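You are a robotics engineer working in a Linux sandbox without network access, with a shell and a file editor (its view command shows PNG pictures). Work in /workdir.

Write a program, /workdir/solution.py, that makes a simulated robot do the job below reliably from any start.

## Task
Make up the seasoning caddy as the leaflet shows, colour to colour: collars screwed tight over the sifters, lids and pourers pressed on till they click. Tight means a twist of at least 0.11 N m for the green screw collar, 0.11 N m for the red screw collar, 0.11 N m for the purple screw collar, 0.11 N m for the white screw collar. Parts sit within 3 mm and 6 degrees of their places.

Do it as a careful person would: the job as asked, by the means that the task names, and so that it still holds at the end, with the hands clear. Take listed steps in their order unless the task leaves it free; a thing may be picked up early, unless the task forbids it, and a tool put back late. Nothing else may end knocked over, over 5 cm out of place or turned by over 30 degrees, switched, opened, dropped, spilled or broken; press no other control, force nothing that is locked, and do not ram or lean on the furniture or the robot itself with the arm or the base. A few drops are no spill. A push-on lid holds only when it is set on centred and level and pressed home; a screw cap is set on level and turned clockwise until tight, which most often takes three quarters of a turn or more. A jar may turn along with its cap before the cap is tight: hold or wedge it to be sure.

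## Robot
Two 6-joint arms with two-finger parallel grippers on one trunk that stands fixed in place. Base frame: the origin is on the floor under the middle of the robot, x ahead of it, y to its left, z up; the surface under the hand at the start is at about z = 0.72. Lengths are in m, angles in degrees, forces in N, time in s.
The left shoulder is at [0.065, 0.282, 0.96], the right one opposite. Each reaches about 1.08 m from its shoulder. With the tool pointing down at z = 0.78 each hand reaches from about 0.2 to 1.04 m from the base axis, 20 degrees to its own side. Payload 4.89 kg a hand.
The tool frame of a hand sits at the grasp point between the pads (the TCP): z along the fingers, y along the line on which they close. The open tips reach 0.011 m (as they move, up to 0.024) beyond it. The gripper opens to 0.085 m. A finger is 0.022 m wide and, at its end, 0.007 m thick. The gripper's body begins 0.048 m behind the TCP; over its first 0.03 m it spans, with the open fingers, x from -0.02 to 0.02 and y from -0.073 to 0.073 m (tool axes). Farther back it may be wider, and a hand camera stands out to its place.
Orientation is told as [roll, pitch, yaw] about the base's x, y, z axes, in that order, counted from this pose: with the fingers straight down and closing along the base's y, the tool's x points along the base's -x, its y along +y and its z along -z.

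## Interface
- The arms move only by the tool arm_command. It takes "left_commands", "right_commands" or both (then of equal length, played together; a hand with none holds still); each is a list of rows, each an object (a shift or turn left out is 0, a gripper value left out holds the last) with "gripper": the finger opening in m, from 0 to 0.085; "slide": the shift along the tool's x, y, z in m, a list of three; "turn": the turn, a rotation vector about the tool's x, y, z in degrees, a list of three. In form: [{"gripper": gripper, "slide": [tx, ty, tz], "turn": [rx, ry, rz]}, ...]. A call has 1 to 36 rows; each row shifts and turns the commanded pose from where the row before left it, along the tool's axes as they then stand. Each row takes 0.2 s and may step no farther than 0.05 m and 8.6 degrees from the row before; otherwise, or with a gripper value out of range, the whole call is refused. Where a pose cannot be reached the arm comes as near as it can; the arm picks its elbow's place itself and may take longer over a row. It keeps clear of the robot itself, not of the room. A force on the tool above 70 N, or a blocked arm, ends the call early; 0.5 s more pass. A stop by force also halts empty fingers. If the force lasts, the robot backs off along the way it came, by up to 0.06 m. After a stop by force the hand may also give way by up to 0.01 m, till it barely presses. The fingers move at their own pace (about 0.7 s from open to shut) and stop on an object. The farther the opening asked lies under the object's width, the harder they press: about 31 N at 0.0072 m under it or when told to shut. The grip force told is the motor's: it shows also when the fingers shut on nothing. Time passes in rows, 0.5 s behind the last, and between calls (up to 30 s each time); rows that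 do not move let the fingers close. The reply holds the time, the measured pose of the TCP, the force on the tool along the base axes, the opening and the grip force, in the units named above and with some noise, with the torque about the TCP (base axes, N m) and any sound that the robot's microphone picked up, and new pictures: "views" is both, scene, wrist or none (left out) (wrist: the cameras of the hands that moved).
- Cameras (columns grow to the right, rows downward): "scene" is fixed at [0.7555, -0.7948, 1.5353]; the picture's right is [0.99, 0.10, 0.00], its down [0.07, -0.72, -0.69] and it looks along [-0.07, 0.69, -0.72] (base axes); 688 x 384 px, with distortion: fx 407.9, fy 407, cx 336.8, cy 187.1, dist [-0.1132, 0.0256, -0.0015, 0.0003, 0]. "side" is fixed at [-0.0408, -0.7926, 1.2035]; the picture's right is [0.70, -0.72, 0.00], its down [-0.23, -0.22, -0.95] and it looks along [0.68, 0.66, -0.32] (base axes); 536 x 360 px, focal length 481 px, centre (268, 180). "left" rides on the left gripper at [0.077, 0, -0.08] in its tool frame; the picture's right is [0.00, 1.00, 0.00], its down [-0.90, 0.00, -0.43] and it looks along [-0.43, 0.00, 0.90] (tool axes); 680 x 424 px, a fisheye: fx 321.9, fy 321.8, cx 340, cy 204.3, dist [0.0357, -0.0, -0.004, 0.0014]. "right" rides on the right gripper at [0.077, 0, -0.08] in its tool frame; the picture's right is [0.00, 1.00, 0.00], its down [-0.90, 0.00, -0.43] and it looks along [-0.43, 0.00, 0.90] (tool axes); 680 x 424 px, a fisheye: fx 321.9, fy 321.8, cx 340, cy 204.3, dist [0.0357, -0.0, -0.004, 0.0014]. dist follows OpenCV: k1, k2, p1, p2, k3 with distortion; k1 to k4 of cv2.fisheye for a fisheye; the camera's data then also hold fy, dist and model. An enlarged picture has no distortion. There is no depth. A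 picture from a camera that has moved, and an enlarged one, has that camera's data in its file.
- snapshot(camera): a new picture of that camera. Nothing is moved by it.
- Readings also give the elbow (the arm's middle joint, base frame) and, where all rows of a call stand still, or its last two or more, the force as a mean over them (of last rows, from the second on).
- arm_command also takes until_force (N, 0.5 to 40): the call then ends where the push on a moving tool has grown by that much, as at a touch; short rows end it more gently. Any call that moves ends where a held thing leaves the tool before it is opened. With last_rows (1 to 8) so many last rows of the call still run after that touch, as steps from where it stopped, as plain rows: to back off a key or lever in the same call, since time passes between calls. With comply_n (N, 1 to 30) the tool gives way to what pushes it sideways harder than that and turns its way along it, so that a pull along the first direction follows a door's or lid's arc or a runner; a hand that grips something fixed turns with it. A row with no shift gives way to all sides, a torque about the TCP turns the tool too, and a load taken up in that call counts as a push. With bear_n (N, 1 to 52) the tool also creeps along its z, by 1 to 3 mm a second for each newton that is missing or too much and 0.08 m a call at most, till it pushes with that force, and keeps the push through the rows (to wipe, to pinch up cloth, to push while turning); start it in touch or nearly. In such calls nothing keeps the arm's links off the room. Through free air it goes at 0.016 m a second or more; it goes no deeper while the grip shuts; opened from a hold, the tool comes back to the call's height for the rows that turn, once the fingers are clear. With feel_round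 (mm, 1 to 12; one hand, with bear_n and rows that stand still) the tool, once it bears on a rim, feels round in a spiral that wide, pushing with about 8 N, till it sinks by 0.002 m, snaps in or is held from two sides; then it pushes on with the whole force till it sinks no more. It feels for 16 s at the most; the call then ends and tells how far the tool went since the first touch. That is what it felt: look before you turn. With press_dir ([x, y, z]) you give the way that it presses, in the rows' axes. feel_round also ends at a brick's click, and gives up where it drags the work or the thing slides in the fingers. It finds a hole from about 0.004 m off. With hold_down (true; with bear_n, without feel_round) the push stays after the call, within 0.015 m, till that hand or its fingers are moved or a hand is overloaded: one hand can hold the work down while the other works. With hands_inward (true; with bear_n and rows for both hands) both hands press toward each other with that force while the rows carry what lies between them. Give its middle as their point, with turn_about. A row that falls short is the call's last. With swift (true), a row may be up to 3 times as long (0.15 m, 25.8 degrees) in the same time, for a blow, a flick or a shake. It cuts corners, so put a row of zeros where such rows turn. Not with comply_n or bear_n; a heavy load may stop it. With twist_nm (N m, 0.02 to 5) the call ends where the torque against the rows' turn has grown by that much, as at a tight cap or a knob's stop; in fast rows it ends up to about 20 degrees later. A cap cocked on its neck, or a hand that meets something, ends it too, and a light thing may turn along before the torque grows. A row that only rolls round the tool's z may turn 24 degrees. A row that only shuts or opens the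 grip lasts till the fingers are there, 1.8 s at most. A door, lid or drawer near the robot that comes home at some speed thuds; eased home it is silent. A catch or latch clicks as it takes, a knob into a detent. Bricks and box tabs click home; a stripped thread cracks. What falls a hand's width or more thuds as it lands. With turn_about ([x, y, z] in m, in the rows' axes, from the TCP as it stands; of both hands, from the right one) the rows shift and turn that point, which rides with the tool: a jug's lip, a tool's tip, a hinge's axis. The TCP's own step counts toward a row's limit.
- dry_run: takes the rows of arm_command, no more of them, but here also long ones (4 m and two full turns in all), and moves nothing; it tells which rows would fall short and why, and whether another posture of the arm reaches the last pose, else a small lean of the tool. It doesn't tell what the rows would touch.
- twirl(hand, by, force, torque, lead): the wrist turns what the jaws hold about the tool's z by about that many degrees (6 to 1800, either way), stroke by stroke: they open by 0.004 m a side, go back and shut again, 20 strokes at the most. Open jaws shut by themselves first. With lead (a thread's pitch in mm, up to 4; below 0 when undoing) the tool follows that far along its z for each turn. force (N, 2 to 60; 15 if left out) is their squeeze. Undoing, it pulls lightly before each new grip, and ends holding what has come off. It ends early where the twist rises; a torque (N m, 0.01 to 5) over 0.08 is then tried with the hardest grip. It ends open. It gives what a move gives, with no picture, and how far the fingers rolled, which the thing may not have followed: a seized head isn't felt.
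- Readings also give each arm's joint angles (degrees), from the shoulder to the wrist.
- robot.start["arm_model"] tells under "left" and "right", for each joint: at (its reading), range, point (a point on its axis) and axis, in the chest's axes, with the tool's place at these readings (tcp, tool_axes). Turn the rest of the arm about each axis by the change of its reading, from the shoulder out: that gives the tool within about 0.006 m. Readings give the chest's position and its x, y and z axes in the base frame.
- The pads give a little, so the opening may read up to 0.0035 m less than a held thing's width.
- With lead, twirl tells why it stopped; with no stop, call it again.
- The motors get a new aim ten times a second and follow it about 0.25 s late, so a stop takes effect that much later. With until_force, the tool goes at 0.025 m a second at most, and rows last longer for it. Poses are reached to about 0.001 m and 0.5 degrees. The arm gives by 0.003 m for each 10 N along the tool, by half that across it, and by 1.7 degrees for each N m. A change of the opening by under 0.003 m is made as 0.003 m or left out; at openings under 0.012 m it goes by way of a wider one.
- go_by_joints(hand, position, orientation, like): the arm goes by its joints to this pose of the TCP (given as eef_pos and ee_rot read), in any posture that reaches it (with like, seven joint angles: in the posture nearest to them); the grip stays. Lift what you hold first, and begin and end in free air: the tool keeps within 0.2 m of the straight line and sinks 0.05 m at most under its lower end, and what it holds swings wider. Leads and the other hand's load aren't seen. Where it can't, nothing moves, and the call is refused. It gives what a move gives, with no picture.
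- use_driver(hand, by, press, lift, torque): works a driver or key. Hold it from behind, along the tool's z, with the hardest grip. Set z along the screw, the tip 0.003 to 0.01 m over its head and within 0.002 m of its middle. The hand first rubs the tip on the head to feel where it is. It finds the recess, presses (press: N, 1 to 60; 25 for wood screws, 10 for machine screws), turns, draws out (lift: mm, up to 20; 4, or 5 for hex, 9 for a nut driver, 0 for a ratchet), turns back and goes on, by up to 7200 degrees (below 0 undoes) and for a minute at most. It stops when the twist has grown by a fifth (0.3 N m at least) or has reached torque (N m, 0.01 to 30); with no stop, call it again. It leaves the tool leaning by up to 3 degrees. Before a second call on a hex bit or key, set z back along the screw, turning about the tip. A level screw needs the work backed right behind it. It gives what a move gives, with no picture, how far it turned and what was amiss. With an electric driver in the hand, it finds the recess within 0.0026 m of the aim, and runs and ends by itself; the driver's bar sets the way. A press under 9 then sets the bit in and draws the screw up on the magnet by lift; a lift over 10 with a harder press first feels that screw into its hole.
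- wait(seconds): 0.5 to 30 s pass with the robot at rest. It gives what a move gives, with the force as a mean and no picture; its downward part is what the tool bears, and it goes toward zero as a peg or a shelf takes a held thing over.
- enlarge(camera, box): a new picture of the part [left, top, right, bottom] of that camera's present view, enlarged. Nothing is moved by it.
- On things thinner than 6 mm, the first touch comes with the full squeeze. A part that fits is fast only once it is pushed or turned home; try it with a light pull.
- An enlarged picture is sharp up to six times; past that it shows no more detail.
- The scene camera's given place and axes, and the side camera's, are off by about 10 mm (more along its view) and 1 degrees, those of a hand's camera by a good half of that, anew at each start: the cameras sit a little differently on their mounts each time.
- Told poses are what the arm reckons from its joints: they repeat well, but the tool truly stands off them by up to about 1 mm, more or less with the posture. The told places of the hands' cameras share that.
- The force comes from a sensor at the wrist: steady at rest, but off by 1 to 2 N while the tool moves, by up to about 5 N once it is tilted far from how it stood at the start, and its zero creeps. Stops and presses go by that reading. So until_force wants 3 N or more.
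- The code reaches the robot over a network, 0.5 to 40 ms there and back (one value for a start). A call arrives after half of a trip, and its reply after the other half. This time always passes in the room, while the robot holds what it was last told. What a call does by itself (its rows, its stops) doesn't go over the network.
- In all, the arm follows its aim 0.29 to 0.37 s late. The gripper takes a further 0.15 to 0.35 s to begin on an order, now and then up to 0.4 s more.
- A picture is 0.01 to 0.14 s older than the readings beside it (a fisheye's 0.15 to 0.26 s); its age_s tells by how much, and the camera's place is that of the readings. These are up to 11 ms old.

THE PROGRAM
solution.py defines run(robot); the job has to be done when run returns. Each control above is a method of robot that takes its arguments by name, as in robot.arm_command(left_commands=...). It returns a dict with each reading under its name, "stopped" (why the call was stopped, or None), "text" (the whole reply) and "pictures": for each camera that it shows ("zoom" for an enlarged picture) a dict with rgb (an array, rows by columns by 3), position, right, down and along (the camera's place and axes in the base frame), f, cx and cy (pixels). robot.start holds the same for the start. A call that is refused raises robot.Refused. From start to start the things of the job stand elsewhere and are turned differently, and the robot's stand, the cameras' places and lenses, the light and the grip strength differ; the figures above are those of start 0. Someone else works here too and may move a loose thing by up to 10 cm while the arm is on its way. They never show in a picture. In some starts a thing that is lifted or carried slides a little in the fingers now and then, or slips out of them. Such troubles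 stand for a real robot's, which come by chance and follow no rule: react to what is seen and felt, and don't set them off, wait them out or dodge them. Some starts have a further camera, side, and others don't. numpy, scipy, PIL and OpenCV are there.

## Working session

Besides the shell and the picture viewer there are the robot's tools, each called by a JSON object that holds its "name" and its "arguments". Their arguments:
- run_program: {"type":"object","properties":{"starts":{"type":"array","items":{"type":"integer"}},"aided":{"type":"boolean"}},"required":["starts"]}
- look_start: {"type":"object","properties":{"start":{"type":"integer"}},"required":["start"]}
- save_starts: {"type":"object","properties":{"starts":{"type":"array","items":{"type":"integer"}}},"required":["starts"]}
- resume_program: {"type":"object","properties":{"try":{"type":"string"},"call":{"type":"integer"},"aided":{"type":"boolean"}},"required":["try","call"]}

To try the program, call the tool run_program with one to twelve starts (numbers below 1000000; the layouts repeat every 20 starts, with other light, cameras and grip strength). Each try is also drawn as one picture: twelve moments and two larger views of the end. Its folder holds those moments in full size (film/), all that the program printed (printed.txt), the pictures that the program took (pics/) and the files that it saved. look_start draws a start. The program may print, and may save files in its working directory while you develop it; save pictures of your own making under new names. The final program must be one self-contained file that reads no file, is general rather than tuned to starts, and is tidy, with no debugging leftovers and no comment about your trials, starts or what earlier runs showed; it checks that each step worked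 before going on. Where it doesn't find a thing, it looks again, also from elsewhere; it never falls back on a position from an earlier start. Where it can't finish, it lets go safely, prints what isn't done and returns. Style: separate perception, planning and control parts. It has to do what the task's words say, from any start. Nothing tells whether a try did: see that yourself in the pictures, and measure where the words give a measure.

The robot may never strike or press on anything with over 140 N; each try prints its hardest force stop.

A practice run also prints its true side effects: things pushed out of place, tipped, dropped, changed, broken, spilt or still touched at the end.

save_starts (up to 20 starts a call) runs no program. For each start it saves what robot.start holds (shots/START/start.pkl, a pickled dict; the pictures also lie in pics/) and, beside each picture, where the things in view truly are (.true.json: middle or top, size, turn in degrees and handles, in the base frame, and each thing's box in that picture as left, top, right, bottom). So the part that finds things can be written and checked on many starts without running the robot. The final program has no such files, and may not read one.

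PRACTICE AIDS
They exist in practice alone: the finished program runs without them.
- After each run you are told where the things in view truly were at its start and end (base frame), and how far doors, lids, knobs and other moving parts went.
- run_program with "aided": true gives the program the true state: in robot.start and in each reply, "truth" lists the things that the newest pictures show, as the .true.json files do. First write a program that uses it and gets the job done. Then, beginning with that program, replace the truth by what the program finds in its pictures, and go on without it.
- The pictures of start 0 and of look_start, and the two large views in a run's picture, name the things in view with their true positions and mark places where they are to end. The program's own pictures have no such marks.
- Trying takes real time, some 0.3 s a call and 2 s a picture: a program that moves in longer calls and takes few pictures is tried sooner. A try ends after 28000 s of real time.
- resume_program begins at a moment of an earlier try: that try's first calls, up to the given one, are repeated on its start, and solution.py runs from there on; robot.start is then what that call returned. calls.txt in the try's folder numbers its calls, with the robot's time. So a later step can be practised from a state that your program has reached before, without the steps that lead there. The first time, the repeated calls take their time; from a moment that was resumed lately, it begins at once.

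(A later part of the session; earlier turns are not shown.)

{"name": "run_program", "arguments": {"starts": [12,13,14,15,16,17,18,19,6,7,11,4], "aided": true}}

```text
start 12: the program did not end by itself; ended at 83 s after 52 calls; force stops 0; side effects: none; picture: runs/039_start12/film.png
truly, at the start (base frame, m): oak caddy middle [0.615, -0.15, 0.739], turned -90.0 degrees; oregano jar middle [0.761, -0.306, 0.763], turned 135.0 degrees; steel sifter middle [0.755, -0.032, 0.725], turned -167.0 degrees; chilli jar middle [0.369, -0.308, 0.763], turned 57.0 degrees; steel sifter middle [0.634, 0.129, 0.725], turned 65.0 degrees; garlic jar middle [0.721, -0.439, 0.763], turned 141.0 degrees; steel sifter middle [0.519, 0.187, 0.725], turned -42.0 degrees; parmesan jar middle [0.483, -0.452, 0.763], turned -106.0 degrees; steel sifter middle [0.818, 0.111, 0.725], turned 16.0 degrees; oil cruet middle [0.822, -0.447, 0.783], turned -179.0 degrees; vinegar cruet middle [0.646, -0.343, 0.783], turned 45.0 degrees; green screw collar middle [0.741, 0.135, 0.731], turned -119.0 degrees; green shaker lid middle [0.642, 0.207, 0.725], turned -44.0 degrees; red screw collar middle [0.388, 0.115, 0.731], turned -101.0 degrees; red shaker lid middle [0.533, 0.078, 0.725], turned 90.0 degrees; purple screw collar middle [0.341, -0.02, 0.731], turned 58.0 degrees
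truly, at the end (base frame, m): oak caddy middle [0.615, -0.15, 0.739], turned -90.0 degrees; oregano jar middle [0.761, -0.306, 0.763], turned 135.0 degrees; steel sifter middle [0.755, -0.032, 0.725], turned -167.0 degrees; chilli jar middle [0.369, -0.308, 0.763], turned 57.0 degrees; steel sifter middle [0.634, 0.129, 0.725], turned 65.0 degrees; garlic jar middle [0.721, -0.439, 0.763], turned 141.0 degrees; steel sifter middle [0.519, 0.187, 0.725], turned -42.0 degrees; parmesan jar middle [0.483, -0.452, 0.763], turned -106.0 degrees; steel sifter middle [0.818, 0.111, 0.725], turned 16.0 degrees; oil cruet middle [0.822, -0.447, 0.783], turned -179.0 degrees; vinegar cruet middle [0.646, -0.343, 0.783], turned 45.0 degrees; green screw collar middle [0.741, 0.135, 0.731], turned -119.0 degrees; green shaker lid middle [0.642, 0.207, 0.725], turned -44.0 degrees; red screw collar middle [0.388, 0.115, 0.731], turned -101.0 degrees; red shaker lid middle [0.533, 0.078, 0.725], turned 90.0 degrees; purple screw collar middle [0.341, -0.02, 0.731], turned 58.0 degrees

start 13: the program ran to its end; ended at 2235 s after 1444 calls; force stops 0; side effects: none; picture: runs/039_start13/film.png
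truly, at the start (base frame, m): oak caddy middle [0.665, -0.15, 0.739], turned -90.0 degrees; oregano jar middle [0.552, -0.352, 0.763], turned -164.0 degrees; steel sifter middle [0.7, 0.021, 0.725], turned 169.0 degrees; chilli jar middle [0.801, -0.295, 0.763], turned 77.0 degrees; steel sifter middle [0.439, -0.054, 0.725], turned 121.0 degrees; garlic jar middle [0.527, -0.44, 0.763], turned -157.0 degrees; steel sifter middle [0.802, 0.061, 0.725], turned -107.0 degrees; parmesan jar middle [0.527, -0.141, 0.763], turned 60.0 degrees; steel sifter middle [0.894, 0.105, 0.725], turned 28.0 degrees; oil cruet middle [0.941, -0.42, 0.783], turned 71.0 degrees; vinegar cruet middle [0.657, -0.359, 0.783], turned -132.0 degrees; green screw collar middle [0.74, 0.197, 0.731], turned 100.0 degrees; green shaker lid middle [0.827, 0.131, 0.725], turned 15.0 degrees; red screw collar middle [0.54, 0.175, 0.731], turned -64.0 degrees; red shaker lid middle [0.799, -0.013, 0.725], turned -104.0 degrees; purple screw collar middle [0.917, 0.188, 0.731], turned -28.0 degrees
truly, at the end (base frame, m): oak caddy middle [0.665, -0.15, 0.739], turned -90.0 degrees; oregano jar middle [0.623, -0.067, 0.773], turned 180.0 degrees; steel sifter middle [0.706, -0.233, 0.813], turned -86.0 degrees; chilli jar middle [0.623, -0.232, 0.773], turned 90.0 degrees; steel sifter middle [0.623, -0.232, 0.813], turned 92.0 degrees; garlic jar middle [0.706, -0.068, 0.773], turned 180.0 degrees; steel sifter middle [0.705, -0.068, 0.813], turned -109.0 degrees; parmesan jar middle [0.706, -0.233, 0.773], turned -90.0 degrees; steel sifter middle [0.623, -0.067, 0.813], turned 4.0 degrees; oil cruet middle [0.624, -0.149, 0.793], turned 0.0 degrees; vinegar cruet middle [0.706, -0.15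, 0.793], turned -90.0 degrees; green screw collar middle [0.74, 0.197, 0.731], turned 100.0 degrees; green shaker lid middle [0.827, 0.131, 0.725], turned 15.0 degrees; red screw collar middle [0.54, 0.175, 0.731], turned -64.0 degrees; red shaker lid middle [0.799, -0.013, 0.725], turned -104.0 degrees; purple screw collar middle [0.917, 0.188, 0.731], turned -28.0 degrees
11 falls; failed: []

start 14: the program ran to its end; ended at 2609 s after 1622 calls; force stops 0; side effects: none; picture: runs/039_start14/film.png
truly, at the start (base frame, m): oak caddy middle [0.486, -0.199, 0.739], turned -174.0 degrees; oregano jar middle [0.664, -0.356, 0.763], turned -37.0 degrees; steel sifter middle [0.387, -0.034, 0.725], turned 34.0 degrees; chilli jar middle [0.734, -0.491, 0.763], turned 156.0 degrees; steel sifter middle [0.781, 0.109, 0.725], turned -154.0 degrees; garlic jar middle [0.558, -0.42, 0.763], turned -6.0 degrees; steel sifter middle [0.667, 0.181, 0.725], turned 79.0 degrees; parmesan jar middle [0.336, -0.355, 0.763], turned -33.0 degrees; steel sifter middle [0.387, 0.127, 0.725], turned -9.0 degrees; oil cruet middle [0.641, -0.47, 0.783], turned 90.0 degrees; vinegar cruet middle [0.394, -0.491, 0.783], turned -159.0 degrees; green screw collar middle [0.645, 0.104, 0.731], turned 70.0 degrees; green shaker lid middle [0.6, 0.191, 0.725], turned -167.0 degrees; red screw collar middle [0.563, 0.094, 0.731], turned 55.0 degrees; red shaker lid middle [0.834, 0.18, 0.725], turned 59.0 degrees; purple screw collar middle [0.52, 0.173, 0.731], turned 165.0 degrees
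truly, at the end (base frame, m): oak caddy middle [0.486, -0.199, 0.739], turned -174.0 degrees; oregano jar middle [0.563, -0.15, 0.773], turned 96.0 degrees; steel sifter middle [0.408, -0.248, 0.813], turned 24.0 degrees; chilli jar middle [0.401, -0.167, 0.773], turned -84.0 degrees; steel sifter middle [0.4, -0.166, 0.813], turned 152.0 degrees; garlic jar middle [0.572, -0.233, 0.773], turned 6.0 degrees; steel sifter middle [0.563, -0.15, 0.813], turned 144.0 degrees; parmesan jar middle [0.408, -0.248, 0.773], turned 95.0 degrees; steel sifter middle [0.572, -0.233, 0.813], turned -49.0 degrees; oil cruet middle [0.482, -0.158, 0.793], turned -174.0 degrees; vinegar cruet middle [0.49, -0.24, 0.793], turned -174.0 degrees; green screw collar middle [0.645, 0.104, 0.731], turned 70.0 degrees; green shaker lid middle [0.6, 0.191, 0.725], turned -167.0 degrees; red screw collar middle [0.563, 0.094, 0.731], turned 55.0 degrees; red shaker lid middle [0.834, 0.18, 0.725], turned 59.0 degrees; purple screw collar middle [0.52, 0.173, 0.731], turned 165.0 degrees
10 falls; failed: []

start 15: the program ran to its end; ended at 1778 s after 1162 calls; force stops 0; side effects: caddy cruet oil was dropped, not set down; caddy jar parmesan was dropped, not set down; caddy cruet vinegar was dropped, not set down; caddy jar garlic was dropped, not set down; picture: runs/039_start15/film.png
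truly, at the start (base frame, m): oak caddy middle [0.615, -0.25, 0.739], turned -90.0 degrees; oregano jar middle [0.455, -0.375, 0.763], turned -39.0 degrees; steel sifter middle [0.47, -0.094, 0.725], turned -156.0 degrees; chilli jar middle [0.435, -0.503, 0.763], turned -72.0 degrees; steel sifter middle [0.632, -0.065, 0.725], turned 69.0 degrees; garlic jar middle [0.754, -0.568, 0.763], turned 155.0 degrees; steel sifter middle [0.694, 0.044, 0.725], turned 82.0 degrees; parmesan jar middle [0.532, -0.505, 0.763], turned -17.0 degrees; steel sifter middle [0.77, -0.066, 0.725], turned 69.0 degrees; oil cruet middle [0.685, -0.48, 0.783], turned 128.0 degrees; vinegar cruet middle [0.761, -0.388, 0.783], turned -168.0 degrees; green screw collar middle [0.552, -0.053, 0.731], turned -106.0 degrees; green shaker lid middle [0.465, 0.033, 0.725], turned -126.0 degrees; red screw collar middle [0.572, 0.017, 0.731], turned -97.0 degrees; red shaker lid middle [0.704, -0.035, 0.725], turned 77.0 degrees; purple screw collar middle [0.953, 0.024, 0.731], turned 44.0 degrees
truly, at the end (base frame, m): oak caddy middle [0.615, -0.25, 0.739], turned -90.0 degrees; oregano jar middle [0.573, -0.167, 0.773], turned -90.0 degrees; steel sifter middle [0.573, -0.168, 0.813], turned -168.0 degrees; chilli jar middle [0.573, -0.331, 0.773], turned 0.0 degrees; steel sifter middle [0.656, -0.331, 0.813], turned 142.0 degrees; garlic jar middle [0.657, -0.168, 0.773], turned 2.0 degrees; steel sifter middle [0.572, -0.331, 0.813], turned 171.0 degrees; parmesan jar middle [0.656, -0.332, 0.773], turned -90.0 degrees; steel sifter middle [0.656, -0.168, 0.813], turned 69.0 degrees; oil cruet middle [0.574, -0.25, 0.793], turned 90.0 degrees; vinegar cruet middle [0.656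, -0.249, 0.793], turned 0.0 degrees; green screw collar middle [0.556, -0.054, 0.731], turned -109.0 degrees; green shaker lid middle [0.465, 0.033, 0.725], turned -126.0 degrees; red screw collar middle [0.572, 0.017, 0.731], turned -97.0 degrees; red shaker lid middle [0.704, -0.035, 0.725], turned 77.0 degrees; purple screw collar middle [0.953, 0.024, 0.731], turned 44.0 degrees
7 falls; failed: [('pourer', 'yellow')]

start 16: the program ran to its end; ended at 1815 s after 1194 calls; force stops 0; side effects: none; picture: runs/039_start16/film.png
truly, at the start (base frame, m): oak caddy middle [0.515, -0.15, 0.739], turned -90.0 degrees; oregano jar middle [0.28, -0.332, 0.763], turned -98.0 degrees; steel sifter middle [0.665, -0.174, 0.725], turned -30.0 degrees; chilli jar middle [0.432, -0.397, 0.763], turned -46.0 degrees; steel sifter middle [0.512, 0.114, 0.725], turned 105.0 degrees; garlic jar middle [0.676, -0.268, 0.763], turned -8.0 degrees; steel sifter middle [0.535, 0.21, 0.725], turned 13.0 degrees; parmesan jar middle [0.32, -0.132, 0.763], turned -87.0 degrees; steel sifter middle [0.658, 0.2, 0.725], turned -18.0 degrees; oil cruet middle [0.531, -0.405, 0.783], turned 175.0 degrees; vinegar cruet middle [0.65, -0.423, 0.783], turned -105.0 degrees; green screw collar middle [0.347, 0.117, 0.731], turned 67.0 degrees; green shaker lid middle [0.449, 0.064, 0.725], turned 98.0 degrees; red screw collar middle [0.622, 0.123, 0.731], turned 144.0 degrees; red shaker lid middle [0.545, 0.05, 0.725], turned -97.0 degrees; purple screw collar middle [0.681, -0.035, 0.731], turned 179.0 degrees
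truly, at the end (base frame, m): oak caddy middle [0.515, -0.15, 0.739], turned -90.0 degrees; oregano jar middle [0.474, -0.068, 0.773], turned 0.0 degrees; steel sifter middle [0.555, -0.232, 0.813], turned -16.0 degrees; chilli jar middle [0.473, -0.232, 0.773], turned 0.0 degrees; steel sifter middle [0.556, -0.068, 0.813], turned 89.0 degrees; garlic jar middle [0.556, -0.069, 0.773], turned 0.0 degrees; steel sifter middle [0.472, -0.232, 0.813], turned -17.0 degrees; parmesan jar middle [0.556, -0.232, 0.773], turned 0.0 degrees; steel sifter middle [0.474, -0.069, 0.813], turned -153.0 degrees; oil cruet middle [0.474, -0.149, 0.793], turned 180.0 degrees; vinegar cruet middle [0.557, -0.151, 0.793], turned 0.0 degrees; green screw collar middle [0.347, 0.117, 0.731], turned 67.0 degrees; green shaker lid middle [0.449, 0.064, 0.725], turned 98.0 degrees; red screw collar middle [0.622, 0.123, 0.731], turned 144.0 degrees; red shaker lid middle [0.545, 0.05, 0.725], turned -97.0 degrees; purple screw collar middle [0.681, -0.035, 0.731], turned 179.0 degrees
8 falls; failed: [('pourer', 'brown')]

start 17: the program ran to its end; ended at 1258 s after 781 calls; force stops 0; side effects: none; picture: runs/039_start17/film.png
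truly, at the start (base frame, m): oak caddy middle [0.515, -0.15, 0.739], turned -90.0 degrees; oregano jar middle [0.525, -0.343, 0.763], turned -3.0 degrees; steel sifter middle [0.807, 0.131, 0.725], turned -138.0 degrees; chilli jar middle [0.374, -0.493, 0.763], turned 5.0 degrees; steel sifter middle [0.604, 0.056, 0.725], turned 96.0 degrees; garlic jar middle [0.658, -0.471, 0.763], turned 176.0 degrees; steel sifter middle [0.884, 0.144, 0.725], turned 129.0 degrees; parmesan jar middle [0.286, -0.241, 0.763], turned 167.0 degrees; steel sifter middle [0.668, 0.206, 0.725], turned -20.0 degrees; oil cruet middle [0.537, -0.474, 0.783], turned 27.0 degrees; vinegar cruet middle [0.38, -0.399, 0.783], turned 31.0 degrees; green screw collar middle [0.482, 0.11, 0.731], turned 13.0 degrees; green shaker lid middle [0.488, 0.198, 0.725], turned -72.0 degrees; red screw collar middle [0.415, 0.217, 0.731], turned 64.0 degrees; red shaker lid middle [0.666, -0.137, 0.725], turned -76.0 degrees; purple screw collar middle [0.646, -0.334, 0.731], turned 89.0 degrees
truly, at the end (base frame, m): oak caddy middle [0.515, -0.15, 0.739], turned -90.0 degrees; oregano jar middle [0.485, -0.11, 0.782], turned 137.0 degrees; steel sifter middle [0.807, 0.131, 0.725], turned -138.0 degrees; chilli jar middle [0.473, -0.232, 0.773], turned 0.0 degrees; steel sifter middle [0.604, 0.056, 0.725], turned 96.0 degrees; garlic jar middle [0.628, -0.15, 0.768], turned -170.0 degrees; steel sifter middle [0.884, 0.144, 0.725], turned 129.0 degrees; parmesan jar middle [0.556, -0.232, 0.773], turned 90.0 degrees; steel sifter middle [0.668, 0.206, 0.725], turned -20.0 degrees; oil cruet middle [0.537, -0.474, 0.783], turned 27.0 degrees; vinegar cruet middle [0.38, -0.399, 0.783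], turned 31.0 degrees; green screw collar middle [0.482, 0.11, 0.731], turned 13.0 degrees; green shaker lid middle [0.488, 0.198, 0.725], turned -72.0 degrees; red screw collar middle [0.415, 0.217, 0.731], turned 64.0 degrees; red shaker lid middle [0.671, -0.139, 0.725], turned -79.0 degrees; purple screw collar middle [0.646, -0.334, 0.731], turned 89.0 degrees
4 falls; failed: [('jar', 'purple'), ('jar', 'green')]

start 18: the program ran to its end; ended at 1672 s after 1086 calls; force stops 0; side effects: none; picture: runs/039_start18/film.png
truly, at the start (base frame, m): oak caddy middle [0.565, -0.15, 0.739], turned -90.0 degrees; oregano jar middle [0.706, -0.252, 0.763], turned -131.0 degrees; steel sifter middle [0.411, 0.072, 0.725], turned 176.0 degrees; chilli jar middle [0.499, -0.467, 0.763], turned -74.0 degrees; steel sifter middle [0.651, 0.053, 0.725], turned 150.0 degrees; garlic jar middle [0.552, -0.36, 0.763], turned 124.0 degrees; steel sifter middle [0.762, 0.158, 0.725], turned 77.0 degrees; parmesan jar middle [0.386, -0.316, 0.763], turned -54.0 degrees; steel sifter middle [0.619, 0.12, 0.725], turned -133.0 degrees; oil cruet middle [0.664, -0.417, 0.783], turned -92.0 degrees; vinegar cruet middle [0.755, -0.457, 0.783], turned -102.0 degrees; green screw collar middle [0.583, 0.195, 0.731], turned -85.0 degrees; green shaker lid middle [0.482, 0.131, 0.725], turned 51.0 degrees; red screw collar middle [0.554, 0.039, 0.731], turned 65.0 degrees; red shaker lid middle [0.664, 0.213, 0.725], turned -144.0 degrees; purple screw collar middle [0.726, 0.083, 0.731], turned -7.0 degrees
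truly, at the end (base frame, m): oak caddy middle [0.565, -0.15, 0.739], turned -90.0 degrees; oregano jar middle [0.523, -0.068, 0.773], turned -90.0 degrees; steel sifter middle [0.605, -0.232, 0.813], turned 170.0 degrees; chilli jar middle [0.523, -0.232, 0.773], turned -90.0 degrees; steel sifter middle [0.565, -0.098, 0.763], turned 136.0 degrees; garlic jar middle [0.743, -0.161, 0.744], turned 174.0 degrees; steel sifter middle [0.523, -0.068, 0.813], turned 33.0 degrees; parmesan jar middle [0.605, -0.232, 0.773], turned 0.0 degrees; steel sifter middle [0.522, -0.232, 0.813], turned -162.0 degrees; oil cruet middle [0.523, -0.15, 0.793], turned 0.0 degrees; vinegar cruet middle [0.606, -0.151, 0.793], turned 0.0 degrees; green screw collar middle [0.583, 0.195, 0.731], turned -85.0 degrees; green shaker lid middle [0.482, 0.133, 0.725], turned 48.0 degrees; red screw collar middle [0.562, 0.033, 0.731], turned 68.0 degrees; red shaker lid middle [0.664, 0.213, 0.725], turned -144.0 degrees; purple screw collar middle [0.726, 0.083, 0.731], turned -7.0 degrees
8 falls; failed: [('jar', 'purple'), ('pourer', 'brown')]

start 19: the program ran to its end; ended at 1420 s after 936 calls; force stops 0; side effects: caddy jar chilli was dropped, not set down; caddy jar oregano was dropped, not set down; caddy jar garlic was dropped, not set down; caddy cruet vinegar was dropped, not set down; picture: runs/039_start19/film.png
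truly, at the start (base frame, m): oak caddy middle [0.565, -0.15, 0.739], turned -90.0 degrees; oregano jar middle [0.501, -0.329, 0.763], turned -114.0 degrees; steel sifter middle [0.425, -0.102, 0.725], turned 64.0 degrees; chilli jar middle [0.58, -0.386, 0.763], turned 83.0 degrees; steel sifter middle [0.568, 0.045, 0.725], turned -29.0 degrees; garlic jar middle [0.7, -0.387, 0.763], turned 90.0 degrees; steel sifter middle [0.405, -0.031, 0.725], turned -45.0 degrees; parmesan jar middle [0.386, -0.382, 0.763], turned -39.0 degrees; steel sifter middle [0.561, 0.117, 0.725], turned -155.0 degrees; oil cruet middle [0.372, -0.298, 0.783], turned -177.0 degrees; vinegar cruet middle [0.808, -0.439, 0.783], turned -95.0 degrees; green screw collar middle [0.87, 0.151, 0.731], turned 84.0 degrees; green shaker lid middle [0.72, -0.089, 0.725], turned -124.0 degrees; red screw collar middle [0.483, 0.202, 0.731], turned 78.0 degrees; red shaker lid middle [0.501, 0.044, 0.725], turned -3.0 degrees; purple screw collar middle [0.721, 0.169, 0.731], turned -22.0 degrees
truly, at the end (base frame, m): oak caddy middle [0.565, -0.15, 0.739], turned -90.0 degrees; oregano jar middle [0.524, -0.068, 0.773], turned 180.0 degrees; steel sifter middle [0.605, -0.233, 0.813], turned 49.0 degrees; chilli jar middle [0.524, -0.231, 0.773], turned 0.0 degrees; steel sifter middle [0.524, -0.232, 0.813], turned -62.0 degrees; garlic jar middle [0.606, -0.068, 0.773], turned 90.0 degrees; steel sifter middle [0.434, -0.275, 0.725], turned -60.0 degrees; parmesan jar middle [0.606, -0.233, 0.773], turned 0.0 degrees; steel sifter middle [0.605, -0.069, 0.813], turned -170.0 degrees; oil cruet middle [0.524, -0.15, 0.793], turned 180.0 degrees; vinegar cruet middle [0.607, -0.15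, 0.793], turned 0.0 degrees; green screw collar middle [0.87, 0.151, 0.731], turned 84.0 degrees; green shaker lid middle [0.72, -0.089, 0.725], turned -124.0 degrees; red screw collar middle [0.483, 0.202, 0.731], turned 78.0 degrees; red shaker lid middle [0.501, 0.044, 0.725], turned -3.0 degrees; purple screw collar middle [0.721, 0.169, 0.731], turned -22.0 degrees
7 falls; failed: [('sifter', 'green')]

start 6: the program ran to its end; ended at 2279 s after 1464 calls; force stops 0; side effects: caddy cruet vinegar was dropped, not set down; caddy jar parmesan was dropped, not set down; caddy jar chilli was dropped, not set down; caddy cruet oil was dropped, not set down; picture: runs/039_start6/film.png
truly, at the start (base frame, m): oak caddy middle [0.612, -0.044, 0.739], turned -89.0 degrees; oregano jar middle [0.43, -0.236, 0.763], turned -88.0 degrees; steel sifter middle [0.682, 0.212, 0.725], turned -87.0 degrees; chilli jar middle [0.756, -0.172, 0.763], turned 98.0 degrees; steel sifter middle [0.934, 0.295, 0.725], turned -36.0 degrees; garlic jar middle [0.635, -0.269, 0.763], turned -25.0 degrees; steel sifter middle [0.616, 0.219, 0.725], turned 100.0 degrees; parmesan jar middle [0.441, -0.106, 0.763], turned -5.0 degrees; steel sifter middle [0.712, 0.273, 0.725], turned -70.0 degrees; oil cruet middle [0.506, -0.364, 0.783], turned -57.0 degrees; vinegar cruet middle [0.763, -0.365, 0.783], turned 173.0 degrees; green screw collar middle [0.383, 0.16, 0.731], turned 72.0 degrees; green shaker lid middle [0.494, 0.167, 0.725], turned 84.0 degrees; red screw collar middle [0.615, 0.138, 0.731], turned 103.0 degrees; red shaker lid middle [0.53, 0.264, 0.725], turned 145.0 degrees; purple screw collar middle [0.758, -0.051, 0.731], turned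 33.0 degrees
truly, at the end (base frame, m): oak caddy middle [0.612, -0.044, 0.739], turned -89.0 degrees; oregano jar middle [0.57, 0.038, 0.773], turned -89.0 degrees; steel sifter middle [0.653, -0.126, 0.813], turned -94.0 degrees; chilli jar middle [0.572, -0.126, 0.773], turned 1.0 degrees; steel sifter middle [0.651, 0.039, 0.813], turned -81.0 degrees; garlic jar middle [0.651, 0.039, 0.773], turned -89.0 degrees; steel sifter middle [0.572, -0.126, 0.813], turned -138.0 degrees; parmesan jar middle [0.653, -0.125, 0.773], turned -89.0 degrees; steel sifter middle [0.569, 0.038, 0.813], turned 81.0 degrees; oil cruet middle [0.571, -0.043, 0.793], turned -179.0 degrees; vinegar cruet middle [0.653, -0.044, 0.793], turned -179.0 degrees; green screw collar middle [0.383, 0.16, 0.731], turned 72.0 degrees; green shaker lid middle [0.492, 0.173, 0.725], turned 82.0 degrees; red screw collar middle [0.615, 0.138, 0.731], turned 103.0 degrees; red shaker lid middle [0.53, 0.264, 0.725], turned 145.0 degrees; purple screw collar middle [0.758, -0.051, 0.731], turned 33.0 degrees
11 falls; failed: []

start 7: the program ran to its end; ended at 1842 s after 1242 calls; force stops 0; side effects: caddy cruet oil was dropped, not set down; caddy jar garlic was dropped, not set down; caddy jar chilli was dropped, not set down; caddy jar oregano was dropped, not set down; picture: runs/039_start7/film.png
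truly, at the start (base frame, m): oak caddy middle [0.442, -0.205, 0.739], turned -21.0 degrees; oregano jar middle [0.657, -0.33, 0.763], turned 86.0 degrees; steel sifter middle [0.794, 0.093, 0.725], turned -178.0 degrees; chilli jar middle [0.454, -0.54, 0.763], turned 13.0 degrees; steel sifter middle [0.849, 0.117, 0.725], turned -178.0 degrees; garlic jar middle [0.395, -0.418, 0.763], turned 146.0 degrees; steel sifter middle [0.564, 0.047, 0.725], turned 52.0 degrees; parmesan jar middle [0.523, -0.45, 0.763], turned -102.0 degrees; steel sifter middle [0.656, 0.083, 0.725], turned -99.0 degrees; oil cruet middle [0.754, -0.505, 0.783], turned -22.0 degrees; vinegar cruet middle [0.711, -0.41, 0.783], turned -102.0 degrees; green screw collar middle [0.681, -0.085, 0.731], turned 161.0 degrees; green shaker lid middle [0.462, -0.009, 0.725], turned -18.0 degrees; red screw collar middle [0.506, 0.118, 0.731], turned -79.0 degrees; red shaker lid middle [0.397, 0.067, 0.725], turned 15.0 degrees; purple screw collar middle [0.378, -0.031, 0.731], turned 96.0 degrees
truly, at the end (base frame, m): oak caddy middle [0.442, -0.205, 0.739], turned -21.0 degrees; oregano jar middle [0.351, -0.214, 0.773], turned 69.0 degrees; steel sifter middle [0.502, -0.274, 0.813], turned 134.0 degrees; chilli jar middle [0.503, -0.273, 0.773], turned 68.0 degrees; steel sifter middle [0.339, -0.164, 0.763], turned 163.0 degrees; garlic jar middle [0.38, -0.137, 0.773], turned -112.0 degrees; steel sifter middle [0.533, -0.197, 0.813], turned 32.0 degrees; parmesan jar middle [0.533, -0.197, 0.773], turned -22.0 degrees; steel sifter middle [0.38, -0.137, 0.813], turned -84.0 degrees; oil cruet middle [0.426, -0.244, 0.793], turned 68.0 degrees; vinegar cruet middle [0.457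, -0.166, 0.793], turned -111.0 degrees; green screw collar middle [0.681, -0.085, 0.731], turned 161.0 degrees; green shaker lid middle [0.462, -0.009, 0.725], turned -18.0 degrees; red screw collar middle [0.506, 0.118, 0.731], turned -79.0 degrees; red shaker lid middle [0.397, 0.067, 0.725], turned 15.0 degrees; purple screw collar middle [0.378, -0.031, 0.731], turned 96.0 degrees
9 falls; failed: [('sifter', 'green'), ('pourer', 'brown')]

start 11: the program ran to its end; ended at 1894 s after 1234 calls; force stops 0; side effects: caddy jar garlic was dropped, not set down; caddy cruet oil was dropped, not set down; caddy jar chilli was dropped, not set down; caddy jar parmesan was dropped, not set down; picture: runs/039_start11/film.png
truly, at the start (base frame, m): oak caddy middle [0.518, -0.105, 0.739], turned -92.0 degrees; oregano jar middle [0.53, -0.29, 0.763], turned -87.0 degrees; steel sifter middle [0.287, 0.051, 0.725], turned -108.0 degrees; chilli jar middle [0.491, -0.384, 0.763], turned -55.0 degrees; steel sifter middle [0.354, -0.057, 0.725], turned -140.0 degrees; garlic jar middle [0.288, -0.277, 0.763], turned 130.0 degrees; steel sifter middle [0.344, 0.255, 0.725], turned -81.0 degrees; parmesan jar middle [0.376, -0.365, 0.763], turned 152.0 degrees; steel sifter middle [0.744, 0.172, 0.725], turned -54.0 degrees; oil cruet middle [0.598, -0.393, 0.783], turned 143.0 degrees; vinegar cruet middle [0.662, -0.264, 0.783], turned -49.0 degrees; green screw collar middle [0.631, 0.196, 0.731], turned 65.0 degrees; green shaker lid middle [0.529, 0.147, 0.725], turned -113.0 degrees; red screw collar middle [0.425, 0.221, 0.731], turned -51.0 degrees; red shaker lid middle [0.666, -0.126, 0.725], turned -119.0 degrees; purple screw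 collar middle [0.532, 0.247, 0.731], turned -80.0 degrees
truly, at the end (base frame, m): oak caddy middle [0.518, -0.105, 0.739], turned -92.0 degrees; oregano jar middle [0.481, -0.022, 0.773], turned -92.0 degrees; steel sifter middle [0.556, -0.189, 0.813], turned -141.0 degrees; chilli jar middle [0.474, -0.185, 0.773], turned -2.0 degrees; steel sifter middle [0.473, -0.184, 0.813], turned -162.0 degrees; garlic jar middle [0.401, 0.03, 0.744], turned -156.0 degrees; steel sifter middle [0.482, -0.022, 0.813], turned -100.0 degrees; parmesan jar middle [0.556, -0.189, 0.773], turned 178.0 degrees; steel sifter middle [0.516, -0.16, 0.763], turned 166.0 degrees; oil cruet middle [0.477, -0.102, 0.793], turned 88.0 degrees; vinegar cruet middle [0.559, -0.108, 0.793], turned -3.0 degrees; green screw collar middle [0.631, 0.196, 0.731], turned 65.0 degrees; green shaker lid middle [0.322, -0.123, 0.725], turned 166.0 degrees; red screw collar middle [0.425, 0.221, 0.731], turned -51.0 degrees; red shaker lid middle [0.666, -0.126, 0.725], turned -119.0 degrees; purple screw collar middle [0.532, 0.247, 0.731], turned -80.0 degrees
9 falls; failed: [('jar', 'purple')]

start 4: the program ran to its end; ended at 2443 s after 1558 calls; force stops 0; side effects: none; picture: runs/039_start4/film.png
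truly, at the start (base frame, m): oak caddy middle [0.516, -0.091, 0.739], turned -88.0 degrees; oregano jar middle [0.367, -0.385, 0.763], turned 124.0 degrees; steel sifter middle [0.244, 0.109, 0.725], turned 8.0 degrees; chilli jar middle [0.749, -0.368, 0.763], turned 72.0 degrees; steel sifter middle [0.566, 0.1, 0.725], turned 82.0 degrees; garlic jar middle [0.301, -0.279, 0.763], turned 86.0 degrees; steel sifter middle [0.352, 0.046, 0.725], turned 124.0 degrees; parmesan jar middle [0.504, -0.362, 0.763], turned -58.0 degrees; steel sifter middle [0.447, 0.1, 0.725], turned -10.0 degrees; oil cruet middle [0.601, -0.391, 0.783], turned -107.0 degrees; vinegar cruet middle [0.321, -0.158, 0.783], turned -138.0 degrees; green screw collar middle [0.349, 0.165, 0.731], turned -159.0 degrees; green shaker lid middle [0.636, 0.158, 0.725], turned 0.0 degrees; red screw collar middle [0.444, 0.195, 0.731], turned 82.0 degrees; red shaker lid middle [0.605, 0.233, 0.725], turned -44.0 degrees; purple screw collar middle [0.835, 0.186, 0.731], turned 48.0 degrees
truly, at the end (base frame, m): oak caddy middle [0.516, -0.091, 0.739], turned -88.0 degrees; oregano jar middle [0.472, -0.01, 0.773], turned 92.0 degrees; steel sifter middle [0.516, -0.147, 0.763], turned -161.0 degrees; chilli jar middle [0.477, -0.174, 0.773], turned 92.0 degrees; steel sifter middle [0.477, -0.174, 0.813], turned 155.0 degrees; garlic jar middle [0.554, -0.008, 0.773], turned -178.0 degrees; steel sifter middle [0.554, -0.008, 0.813], turned 109.0 degrees; parmesan jar middle [0.56, -0.172, 0.773], turned 1.0 degrees; steel sifter middle [0.559, -0.172, 0.813], turned -41.0 degrees; oil cruet middle [0.474, -0.092, 0.793], turned -88.0 degrees; vinegar cruet middle [0.558, -0.09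, 0.793], turned 1.0 degrees; green screw collar middle [0.349, 0.165, 0.731], turned -159.0 degrees; green shaker lid middle [0.636, 0.158, 0.725], turned 0.0 degrees; red screw collar middle [0.444, 0.195, 0.731], turned 82.0 degrees; red shaker lid middle [0.605, 0.233, 0.725], turned -44.0 degrees; purple screw collar middle [0.835, 0.186, 0.731], turned 48.0 degrees
11 falls; failed: [('sifter', 'green')]
```

```bash
cd /workdir; ls; ls runs | tail -30; cat runs/039_start12/printed.txt | tail -20; tail -20 runs/039_start12/trace.txt; tail -8 runs/039_start12/calls.txt
```

```text
build.sh
dev
old
pics
runs
shots
solution.py
src
start0
trace.txt
v
037_start4
037_start5
037_start6
037_start7
037_start8
037_start9
038_start11
038_start12
038_start13
038_start14
038_start15
038_start16
038_start17
038_start18
038_start19
038_start4
038_start6
038_start7
039_start11
039_start12
039_start13
039_start14
039_start15
039_start16
039_start17
039_start18
039_start19
039_start4
039_start6
039_start7
# 0.0 first_survey
calibrate [-3.5, -2.0, 5.7] [0.2  0.03 0.06] [615.5, -150.5, 720.0] -90.1 q 0.93
calibrate [1.4, -0.7, 4.5] [ 0.42 -0.4   0.11] [615.2, -150.2, 720.0] -90.01 q 0.95
leaflet [827.5, -150.3, 720.0] -0.0 q 0.73
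45 72.5 s arm_command
46 72.6 s enlarge
47 76.7 s arm_command
48 76.7 s enlarge
49 79.2 s arm_command
50 79.2 s enlarge
51 83.3 s arm_command
52 83.3 s enlarge
```

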